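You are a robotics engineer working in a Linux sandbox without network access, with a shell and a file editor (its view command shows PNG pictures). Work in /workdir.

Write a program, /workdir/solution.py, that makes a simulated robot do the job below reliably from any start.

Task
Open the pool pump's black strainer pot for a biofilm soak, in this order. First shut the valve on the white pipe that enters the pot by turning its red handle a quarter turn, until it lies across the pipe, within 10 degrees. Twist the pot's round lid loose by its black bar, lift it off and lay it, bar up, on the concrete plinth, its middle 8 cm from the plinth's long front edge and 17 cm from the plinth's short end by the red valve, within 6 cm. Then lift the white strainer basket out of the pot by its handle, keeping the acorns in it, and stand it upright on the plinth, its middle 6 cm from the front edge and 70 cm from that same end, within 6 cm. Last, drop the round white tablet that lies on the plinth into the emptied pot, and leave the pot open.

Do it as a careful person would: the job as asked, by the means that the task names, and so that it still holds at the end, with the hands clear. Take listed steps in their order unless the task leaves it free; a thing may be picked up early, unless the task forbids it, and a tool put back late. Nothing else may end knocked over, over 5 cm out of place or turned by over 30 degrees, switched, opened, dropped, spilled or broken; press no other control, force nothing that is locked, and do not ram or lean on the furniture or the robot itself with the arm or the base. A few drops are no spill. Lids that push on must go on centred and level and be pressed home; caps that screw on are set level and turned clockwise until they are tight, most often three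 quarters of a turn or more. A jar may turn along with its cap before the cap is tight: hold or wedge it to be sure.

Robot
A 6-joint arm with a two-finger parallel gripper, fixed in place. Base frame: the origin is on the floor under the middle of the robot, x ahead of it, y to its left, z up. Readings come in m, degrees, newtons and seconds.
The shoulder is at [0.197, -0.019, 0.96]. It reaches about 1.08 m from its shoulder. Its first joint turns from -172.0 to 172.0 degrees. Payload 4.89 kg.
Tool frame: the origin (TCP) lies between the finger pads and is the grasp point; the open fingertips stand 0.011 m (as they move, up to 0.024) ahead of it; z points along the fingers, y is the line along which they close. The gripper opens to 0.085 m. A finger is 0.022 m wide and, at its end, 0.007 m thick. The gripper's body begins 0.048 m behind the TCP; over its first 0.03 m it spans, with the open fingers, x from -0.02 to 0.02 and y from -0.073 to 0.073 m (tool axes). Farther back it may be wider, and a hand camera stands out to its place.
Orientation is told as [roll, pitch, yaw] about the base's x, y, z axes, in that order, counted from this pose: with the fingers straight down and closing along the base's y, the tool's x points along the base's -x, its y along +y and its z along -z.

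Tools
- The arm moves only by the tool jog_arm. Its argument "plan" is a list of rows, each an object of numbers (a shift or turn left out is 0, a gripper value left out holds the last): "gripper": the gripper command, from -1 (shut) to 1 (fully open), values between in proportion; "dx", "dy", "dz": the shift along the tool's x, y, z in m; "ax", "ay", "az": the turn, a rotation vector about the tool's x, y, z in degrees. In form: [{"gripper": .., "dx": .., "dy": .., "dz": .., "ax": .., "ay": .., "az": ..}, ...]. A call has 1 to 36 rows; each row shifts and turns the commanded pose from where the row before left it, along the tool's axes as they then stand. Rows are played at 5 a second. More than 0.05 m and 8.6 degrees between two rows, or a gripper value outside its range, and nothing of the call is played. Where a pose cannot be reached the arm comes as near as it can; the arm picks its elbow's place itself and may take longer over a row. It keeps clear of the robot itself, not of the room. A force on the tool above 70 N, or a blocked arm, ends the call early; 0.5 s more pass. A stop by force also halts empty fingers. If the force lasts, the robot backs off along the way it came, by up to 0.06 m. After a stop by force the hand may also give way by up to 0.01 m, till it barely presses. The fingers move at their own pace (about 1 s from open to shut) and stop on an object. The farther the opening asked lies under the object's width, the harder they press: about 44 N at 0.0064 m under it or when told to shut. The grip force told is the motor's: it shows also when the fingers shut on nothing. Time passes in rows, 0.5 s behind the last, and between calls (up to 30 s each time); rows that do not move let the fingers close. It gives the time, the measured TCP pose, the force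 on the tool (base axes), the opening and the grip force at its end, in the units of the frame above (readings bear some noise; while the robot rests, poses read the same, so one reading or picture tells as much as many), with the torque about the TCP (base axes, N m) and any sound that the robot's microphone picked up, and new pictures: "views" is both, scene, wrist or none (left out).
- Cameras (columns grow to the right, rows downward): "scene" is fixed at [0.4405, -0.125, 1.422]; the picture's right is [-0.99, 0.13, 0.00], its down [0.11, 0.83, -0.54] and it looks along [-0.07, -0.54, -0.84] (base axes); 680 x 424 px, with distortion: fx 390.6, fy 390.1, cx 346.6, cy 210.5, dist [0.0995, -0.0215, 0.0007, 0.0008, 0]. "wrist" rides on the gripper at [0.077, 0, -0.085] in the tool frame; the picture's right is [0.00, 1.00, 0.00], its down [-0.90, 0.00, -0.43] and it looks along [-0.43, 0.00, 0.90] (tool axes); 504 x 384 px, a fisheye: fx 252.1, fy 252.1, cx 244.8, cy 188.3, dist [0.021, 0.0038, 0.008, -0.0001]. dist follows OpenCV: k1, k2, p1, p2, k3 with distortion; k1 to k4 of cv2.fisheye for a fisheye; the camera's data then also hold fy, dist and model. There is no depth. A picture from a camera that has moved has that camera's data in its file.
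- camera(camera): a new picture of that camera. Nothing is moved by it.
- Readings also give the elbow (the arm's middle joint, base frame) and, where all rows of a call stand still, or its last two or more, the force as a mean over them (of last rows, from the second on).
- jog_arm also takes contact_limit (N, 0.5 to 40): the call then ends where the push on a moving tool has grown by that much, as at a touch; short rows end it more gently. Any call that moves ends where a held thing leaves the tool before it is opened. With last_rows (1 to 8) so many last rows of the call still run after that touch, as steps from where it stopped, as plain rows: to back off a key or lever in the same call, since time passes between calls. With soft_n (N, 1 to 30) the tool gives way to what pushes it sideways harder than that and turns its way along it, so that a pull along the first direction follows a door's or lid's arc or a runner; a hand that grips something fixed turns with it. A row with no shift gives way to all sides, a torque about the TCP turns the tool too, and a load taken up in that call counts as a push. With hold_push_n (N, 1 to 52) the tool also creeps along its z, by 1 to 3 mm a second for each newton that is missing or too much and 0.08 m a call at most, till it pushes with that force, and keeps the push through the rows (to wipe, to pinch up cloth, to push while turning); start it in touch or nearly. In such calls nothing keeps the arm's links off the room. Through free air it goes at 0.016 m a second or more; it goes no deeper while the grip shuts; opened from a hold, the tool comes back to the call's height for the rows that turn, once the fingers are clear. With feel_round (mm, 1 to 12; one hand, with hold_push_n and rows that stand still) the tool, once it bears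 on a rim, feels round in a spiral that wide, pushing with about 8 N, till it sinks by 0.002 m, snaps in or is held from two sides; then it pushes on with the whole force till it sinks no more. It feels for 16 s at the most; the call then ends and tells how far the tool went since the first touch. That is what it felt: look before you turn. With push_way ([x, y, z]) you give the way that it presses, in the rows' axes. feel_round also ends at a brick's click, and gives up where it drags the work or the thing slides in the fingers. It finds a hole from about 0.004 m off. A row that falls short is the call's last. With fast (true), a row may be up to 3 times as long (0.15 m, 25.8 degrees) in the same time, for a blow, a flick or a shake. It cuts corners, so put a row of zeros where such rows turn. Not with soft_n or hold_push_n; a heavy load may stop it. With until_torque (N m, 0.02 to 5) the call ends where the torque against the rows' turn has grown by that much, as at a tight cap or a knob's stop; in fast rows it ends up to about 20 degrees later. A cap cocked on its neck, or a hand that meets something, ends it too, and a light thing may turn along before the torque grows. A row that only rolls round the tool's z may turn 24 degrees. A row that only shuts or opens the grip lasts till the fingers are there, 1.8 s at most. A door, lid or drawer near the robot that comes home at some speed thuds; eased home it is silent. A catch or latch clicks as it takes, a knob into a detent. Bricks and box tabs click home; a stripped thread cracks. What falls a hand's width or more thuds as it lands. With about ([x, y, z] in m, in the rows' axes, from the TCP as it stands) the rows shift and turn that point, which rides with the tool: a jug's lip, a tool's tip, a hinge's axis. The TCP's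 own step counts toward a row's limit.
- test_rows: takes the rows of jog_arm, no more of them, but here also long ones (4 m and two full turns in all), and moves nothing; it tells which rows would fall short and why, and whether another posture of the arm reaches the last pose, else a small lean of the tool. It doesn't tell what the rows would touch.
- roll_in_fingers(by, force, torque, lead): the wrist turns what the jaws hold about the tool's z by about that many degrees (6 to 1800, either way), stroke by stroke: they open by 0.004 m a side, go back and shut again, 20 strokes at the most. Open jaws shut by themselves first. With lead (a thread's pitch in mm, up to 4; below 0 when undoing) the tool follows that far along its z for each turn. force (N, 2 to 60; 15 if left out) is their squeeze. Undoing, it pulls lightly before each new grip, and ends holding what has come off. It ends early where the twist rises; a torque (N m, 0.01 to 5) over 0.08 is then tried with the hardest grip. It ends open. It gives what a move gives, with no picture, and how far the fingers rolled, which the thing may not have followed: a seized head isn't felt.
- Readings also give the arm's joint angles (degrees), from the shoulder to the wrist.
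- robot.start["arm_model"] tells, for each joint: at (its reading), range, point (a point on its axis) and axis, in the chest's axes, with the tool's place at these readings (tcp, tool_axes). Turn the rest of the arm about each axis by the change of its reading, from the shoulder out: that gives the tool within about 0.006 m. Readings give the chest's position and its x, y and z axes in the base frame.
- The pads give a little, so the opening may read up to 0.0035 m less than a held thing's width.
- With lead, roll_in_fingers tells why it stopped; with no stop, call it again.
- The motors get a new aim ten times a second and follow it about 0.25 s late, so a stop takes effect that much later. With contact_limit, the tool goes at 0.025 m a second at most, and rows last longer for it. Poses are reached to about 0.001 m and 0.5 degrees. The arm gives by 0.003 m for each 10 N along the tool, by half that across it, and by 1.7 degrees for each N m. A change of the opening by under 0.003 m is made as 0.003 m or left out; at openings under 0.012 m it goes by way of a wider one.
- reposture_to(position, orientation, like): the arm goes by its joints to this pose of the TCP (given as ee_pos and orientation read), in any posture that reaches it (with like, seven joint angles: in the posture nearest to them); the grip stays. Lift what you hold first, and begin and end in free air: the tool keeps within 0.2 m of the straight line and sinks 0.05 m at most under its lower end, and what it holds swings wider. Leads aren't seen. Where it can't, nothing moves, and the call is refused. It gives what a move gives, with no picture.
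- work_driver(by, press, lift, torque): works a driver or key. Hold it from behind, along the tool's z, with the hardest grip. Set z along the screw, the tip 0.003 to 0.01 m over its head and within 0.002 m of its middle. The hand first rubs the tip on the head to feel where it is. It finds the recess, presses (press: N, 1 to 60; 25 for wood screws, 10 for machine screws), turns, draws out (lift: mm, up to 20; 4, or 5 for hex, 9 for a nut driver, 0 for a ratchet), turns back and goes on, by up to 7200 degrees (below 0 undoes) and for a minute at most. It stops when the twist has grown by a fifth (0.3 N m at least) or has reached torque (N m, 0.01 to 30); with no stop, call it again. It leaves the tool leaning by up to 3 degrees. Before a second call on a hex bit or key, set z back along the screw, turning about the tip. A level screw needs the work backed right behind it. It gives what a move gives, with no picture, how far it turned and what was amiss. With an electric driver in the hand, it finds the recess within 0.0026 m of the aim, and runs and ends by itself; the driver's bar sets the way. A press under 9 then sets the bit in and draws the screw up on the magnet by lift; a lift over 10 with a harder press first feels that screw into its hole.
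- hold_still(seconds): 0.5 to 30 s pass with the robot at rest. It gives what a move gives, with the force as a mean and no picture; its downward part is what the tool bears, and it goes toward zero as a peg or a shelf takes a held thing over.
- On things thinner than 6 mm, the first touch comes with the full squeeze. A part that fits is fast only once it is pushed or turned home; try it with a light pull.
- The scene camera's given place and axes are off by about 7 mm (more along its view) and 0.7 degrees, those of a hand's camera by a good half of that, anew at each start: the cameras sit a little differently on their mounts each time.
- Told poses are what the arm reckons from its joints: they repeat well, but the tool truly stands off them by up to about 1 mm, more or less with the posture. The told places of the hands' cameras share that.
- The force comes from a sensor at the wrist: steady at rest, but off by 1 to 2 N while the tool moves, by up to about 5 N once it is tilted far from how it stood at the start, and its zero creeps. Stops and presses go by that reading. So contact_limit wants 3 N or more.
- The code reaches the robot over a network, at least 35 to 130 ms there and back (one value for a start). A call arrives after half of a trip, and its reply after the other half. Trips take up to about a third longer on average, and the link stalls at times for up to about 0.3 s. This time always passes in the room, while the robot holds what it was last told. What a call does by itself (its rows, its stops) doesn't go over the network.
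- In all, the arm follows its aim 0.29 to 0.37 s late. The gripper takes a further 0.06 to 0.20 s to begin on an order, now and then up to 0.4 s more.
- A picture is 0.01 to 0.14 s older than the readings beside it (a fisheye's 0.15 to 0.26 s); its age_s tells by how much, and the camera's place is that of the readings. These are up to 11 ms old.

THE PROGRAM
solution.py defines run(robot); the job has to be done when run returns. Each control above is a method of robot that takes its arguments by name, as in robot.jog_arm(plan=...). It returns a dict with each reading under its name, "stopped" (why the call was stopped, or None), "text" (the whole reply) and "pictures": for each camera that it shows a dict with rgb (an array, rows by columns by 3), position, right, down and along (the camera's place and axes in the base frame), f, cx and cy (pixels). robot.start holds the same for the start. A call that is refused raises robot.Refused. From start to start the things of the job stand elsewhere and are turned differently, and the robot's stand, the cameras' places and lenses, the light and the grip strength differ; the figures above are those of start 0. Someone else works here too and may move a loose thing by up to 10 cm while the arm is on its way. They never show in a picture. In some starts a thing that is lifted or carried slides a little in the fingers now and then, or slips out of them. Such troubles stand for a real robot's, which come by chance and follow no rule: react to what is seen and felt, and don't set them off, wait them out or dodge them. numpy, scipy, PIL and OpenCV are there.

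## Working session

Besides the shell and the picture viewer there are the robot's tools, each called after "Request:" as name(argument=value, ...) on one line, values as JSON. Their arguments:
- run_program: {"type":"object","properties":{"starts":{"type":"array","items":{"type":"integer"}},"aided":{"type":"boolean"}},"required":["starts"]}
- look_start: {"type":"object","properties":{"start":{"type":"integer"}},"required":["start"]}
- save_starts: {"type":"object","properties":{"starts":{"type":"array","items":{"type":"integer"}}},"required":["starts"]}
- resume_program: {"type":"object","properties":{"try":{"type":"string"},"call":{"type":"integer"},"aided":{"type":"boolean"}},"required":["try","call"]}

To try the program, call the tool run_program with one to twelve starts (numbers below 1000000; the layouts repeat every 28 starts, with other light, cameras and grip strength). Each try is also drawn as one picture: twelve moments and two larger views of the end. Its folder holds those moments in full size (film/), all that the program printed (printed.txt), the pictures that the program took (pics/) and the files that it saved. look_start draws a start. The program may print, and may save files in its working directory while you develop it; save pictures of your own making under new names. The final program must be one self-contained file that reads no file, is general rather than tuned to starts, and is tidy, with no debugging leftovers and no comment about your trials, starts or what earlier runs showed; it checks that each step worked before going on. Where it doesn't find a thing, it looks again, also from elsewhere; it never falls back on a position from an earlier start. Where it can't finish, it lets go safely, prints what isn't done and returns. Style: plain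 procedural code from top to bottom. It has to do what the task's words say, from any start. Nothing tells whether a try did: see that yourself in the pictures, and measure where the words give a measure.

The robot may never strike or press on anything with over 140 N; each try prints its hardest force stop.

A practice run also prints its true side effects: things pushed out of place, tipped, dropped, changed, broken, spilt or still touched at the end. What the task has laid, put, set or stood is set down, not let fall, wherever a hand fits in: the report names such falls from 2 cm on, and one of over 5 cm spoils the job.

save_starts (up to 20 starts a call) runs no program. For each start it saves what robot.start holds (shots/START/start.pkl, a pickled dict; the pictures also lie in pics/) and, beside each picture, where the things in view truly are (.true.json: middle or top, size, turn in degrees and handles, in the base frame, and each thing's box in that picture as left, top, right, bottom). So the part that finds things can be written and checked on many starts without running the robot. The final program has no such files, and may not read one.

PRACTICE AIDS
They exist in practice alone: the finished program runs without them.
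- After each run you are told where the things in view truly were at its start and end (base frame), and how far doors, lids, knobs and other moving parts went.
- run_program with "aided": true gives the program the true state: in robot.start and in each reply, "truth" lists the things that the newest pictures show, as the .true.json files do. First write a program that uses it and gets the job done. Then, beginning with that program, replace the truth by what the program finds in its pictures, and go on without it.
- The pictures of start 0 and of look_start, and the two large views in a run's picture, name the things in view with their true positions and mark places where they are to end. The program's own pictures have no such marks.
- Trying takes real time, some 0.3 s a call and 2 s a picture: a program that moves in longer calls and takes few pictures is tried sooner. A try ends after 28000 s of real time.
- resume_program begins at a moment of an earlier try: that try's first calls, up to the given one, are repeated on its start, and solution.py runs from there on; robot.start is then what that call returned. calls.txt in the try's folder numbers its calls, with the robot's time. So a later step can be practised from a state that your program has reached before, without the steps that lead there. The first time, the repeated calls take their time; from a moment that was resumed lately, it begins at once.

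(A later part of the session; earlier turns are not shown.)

View /tmp/sheetA.png

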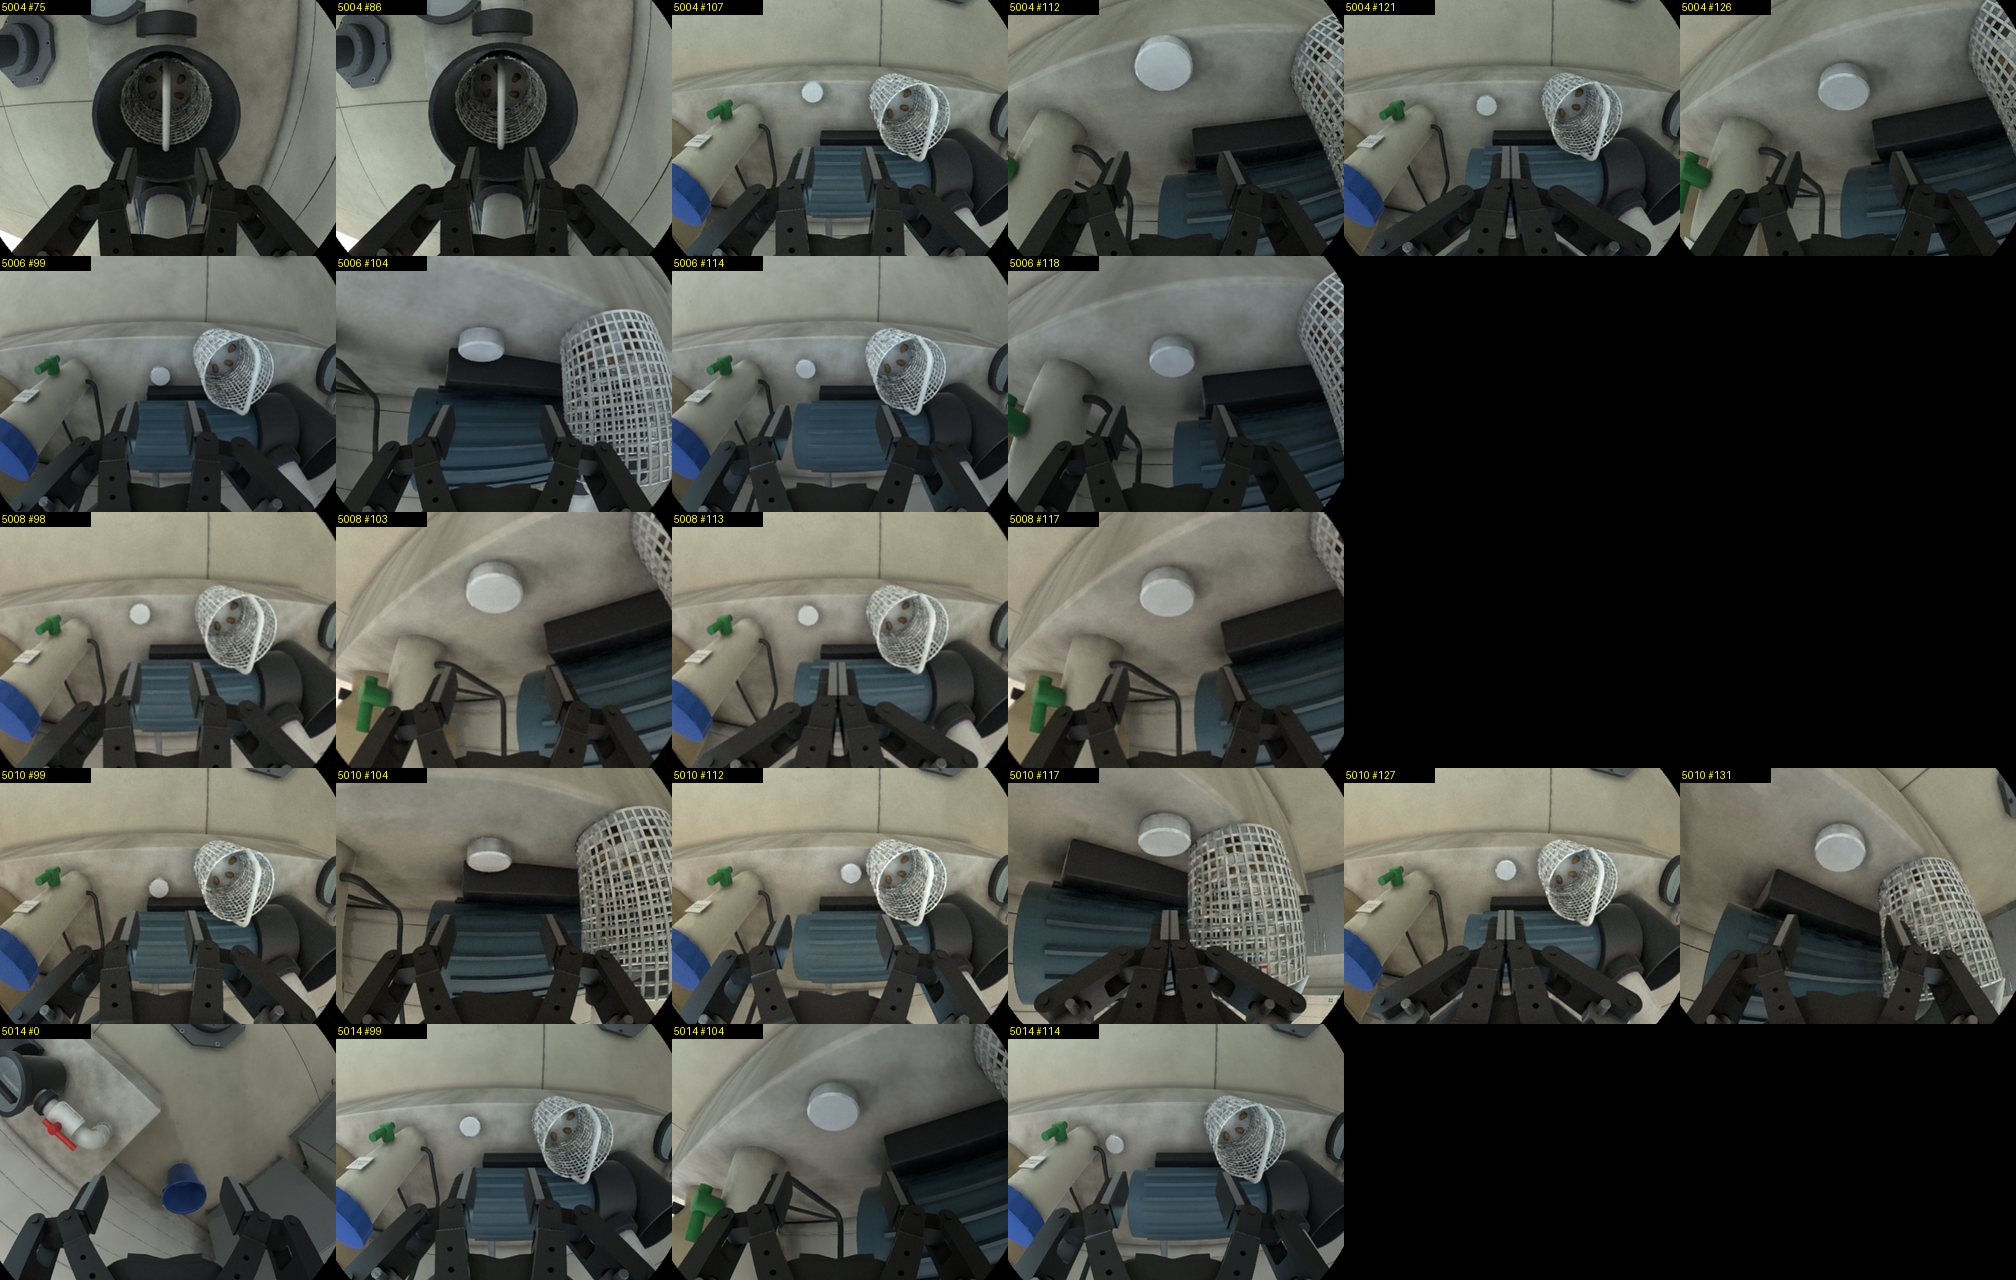

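View /tmp/sheetB.png

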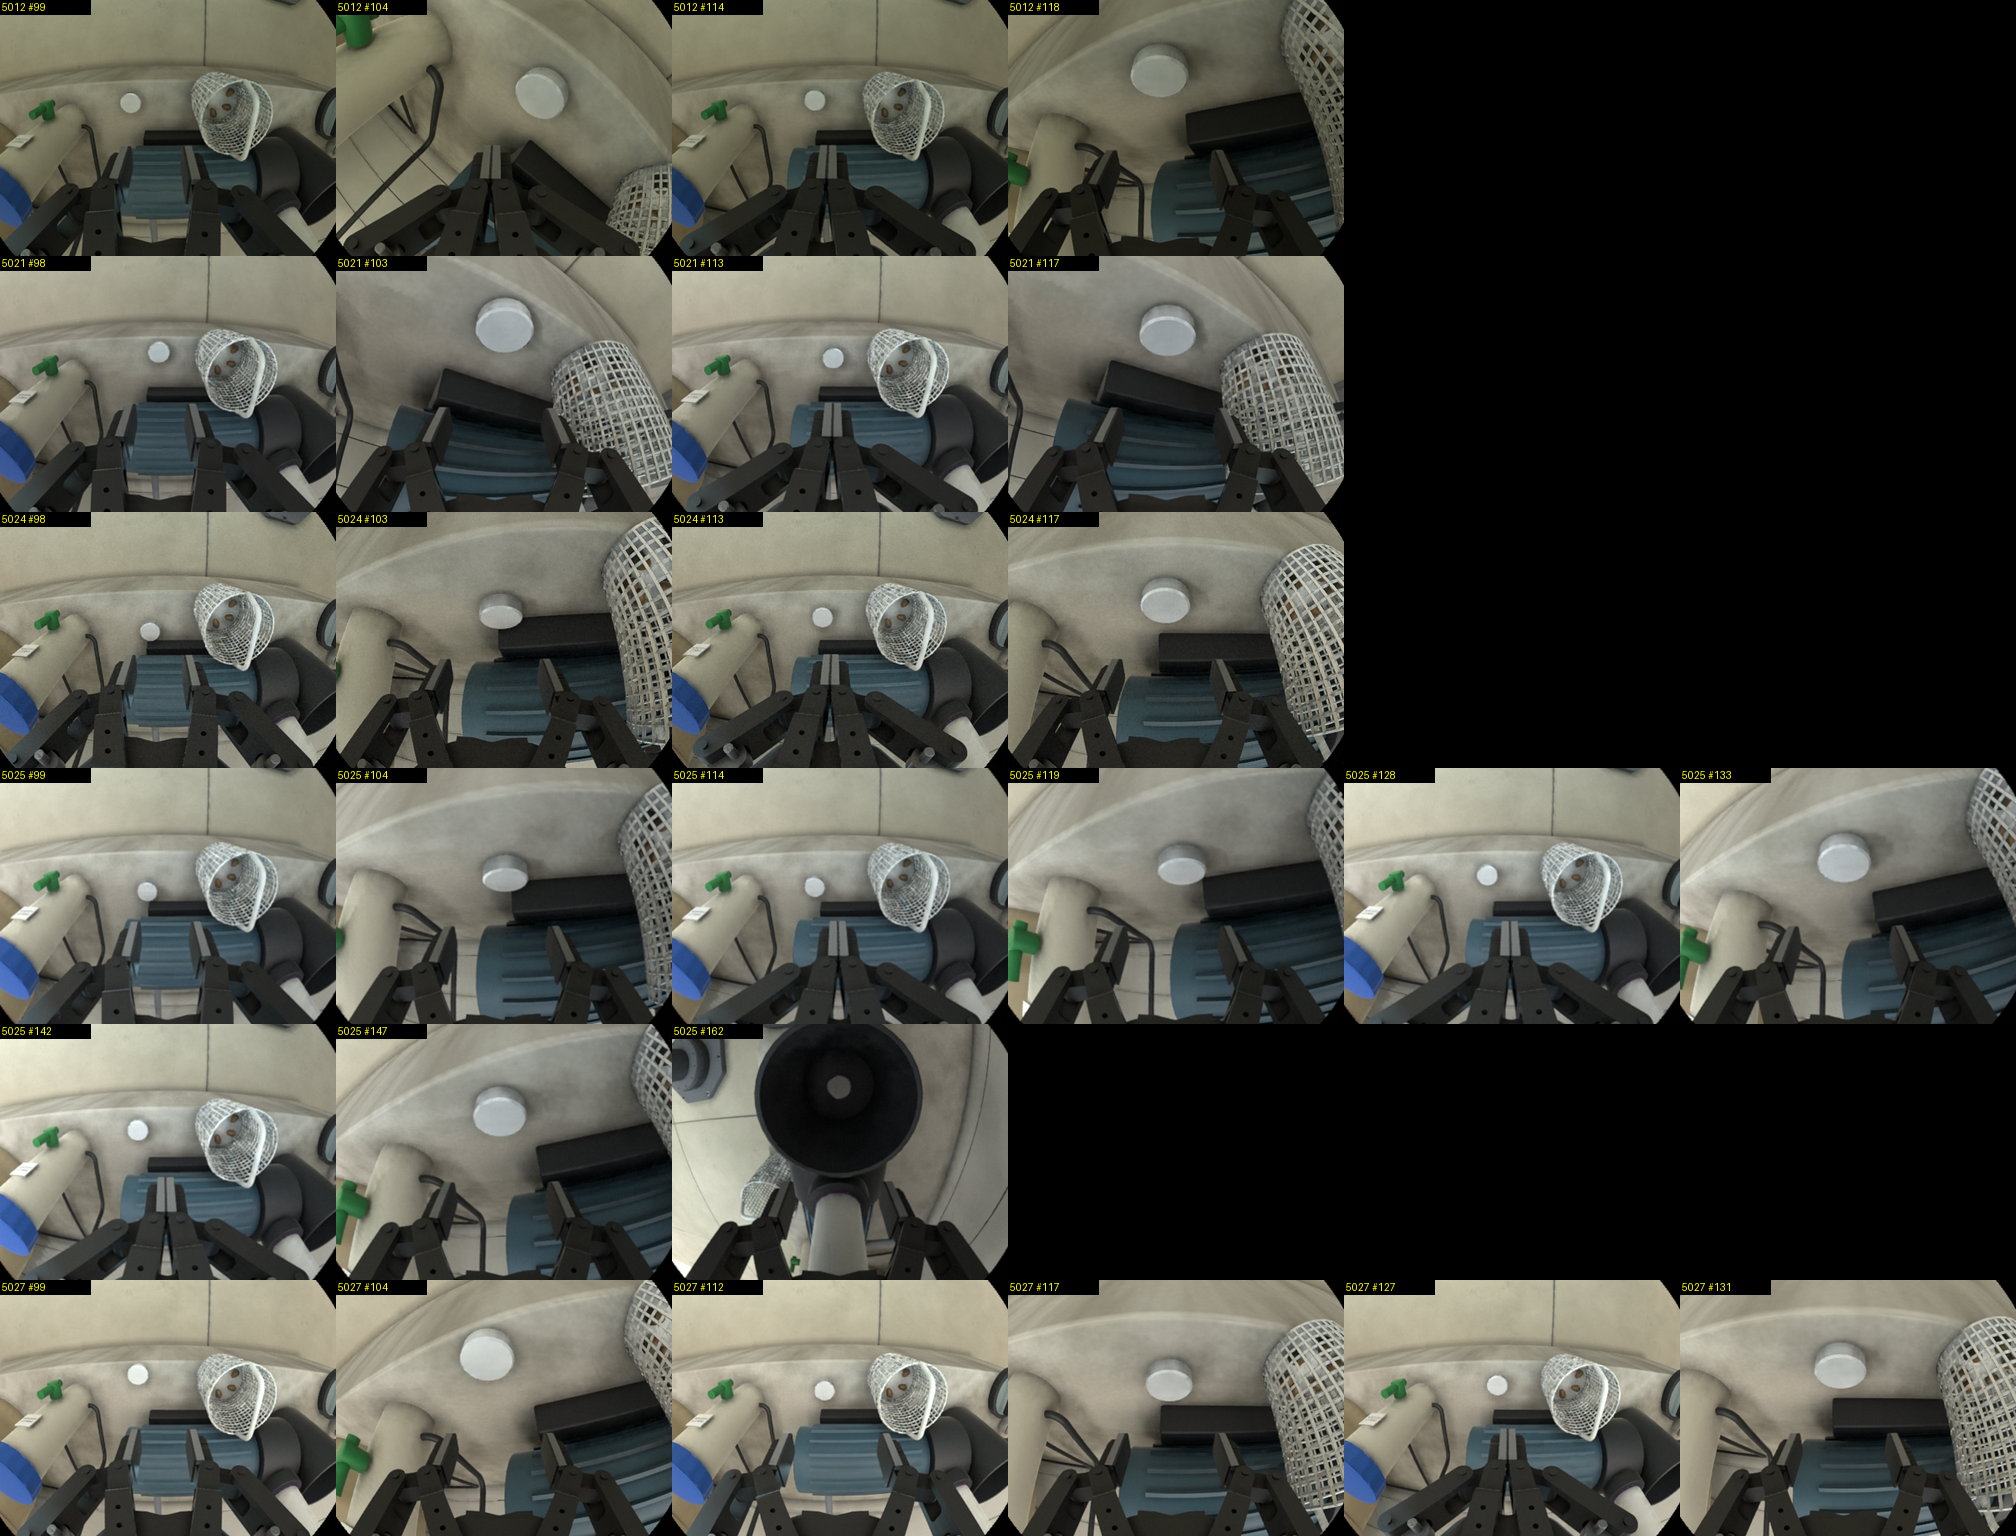

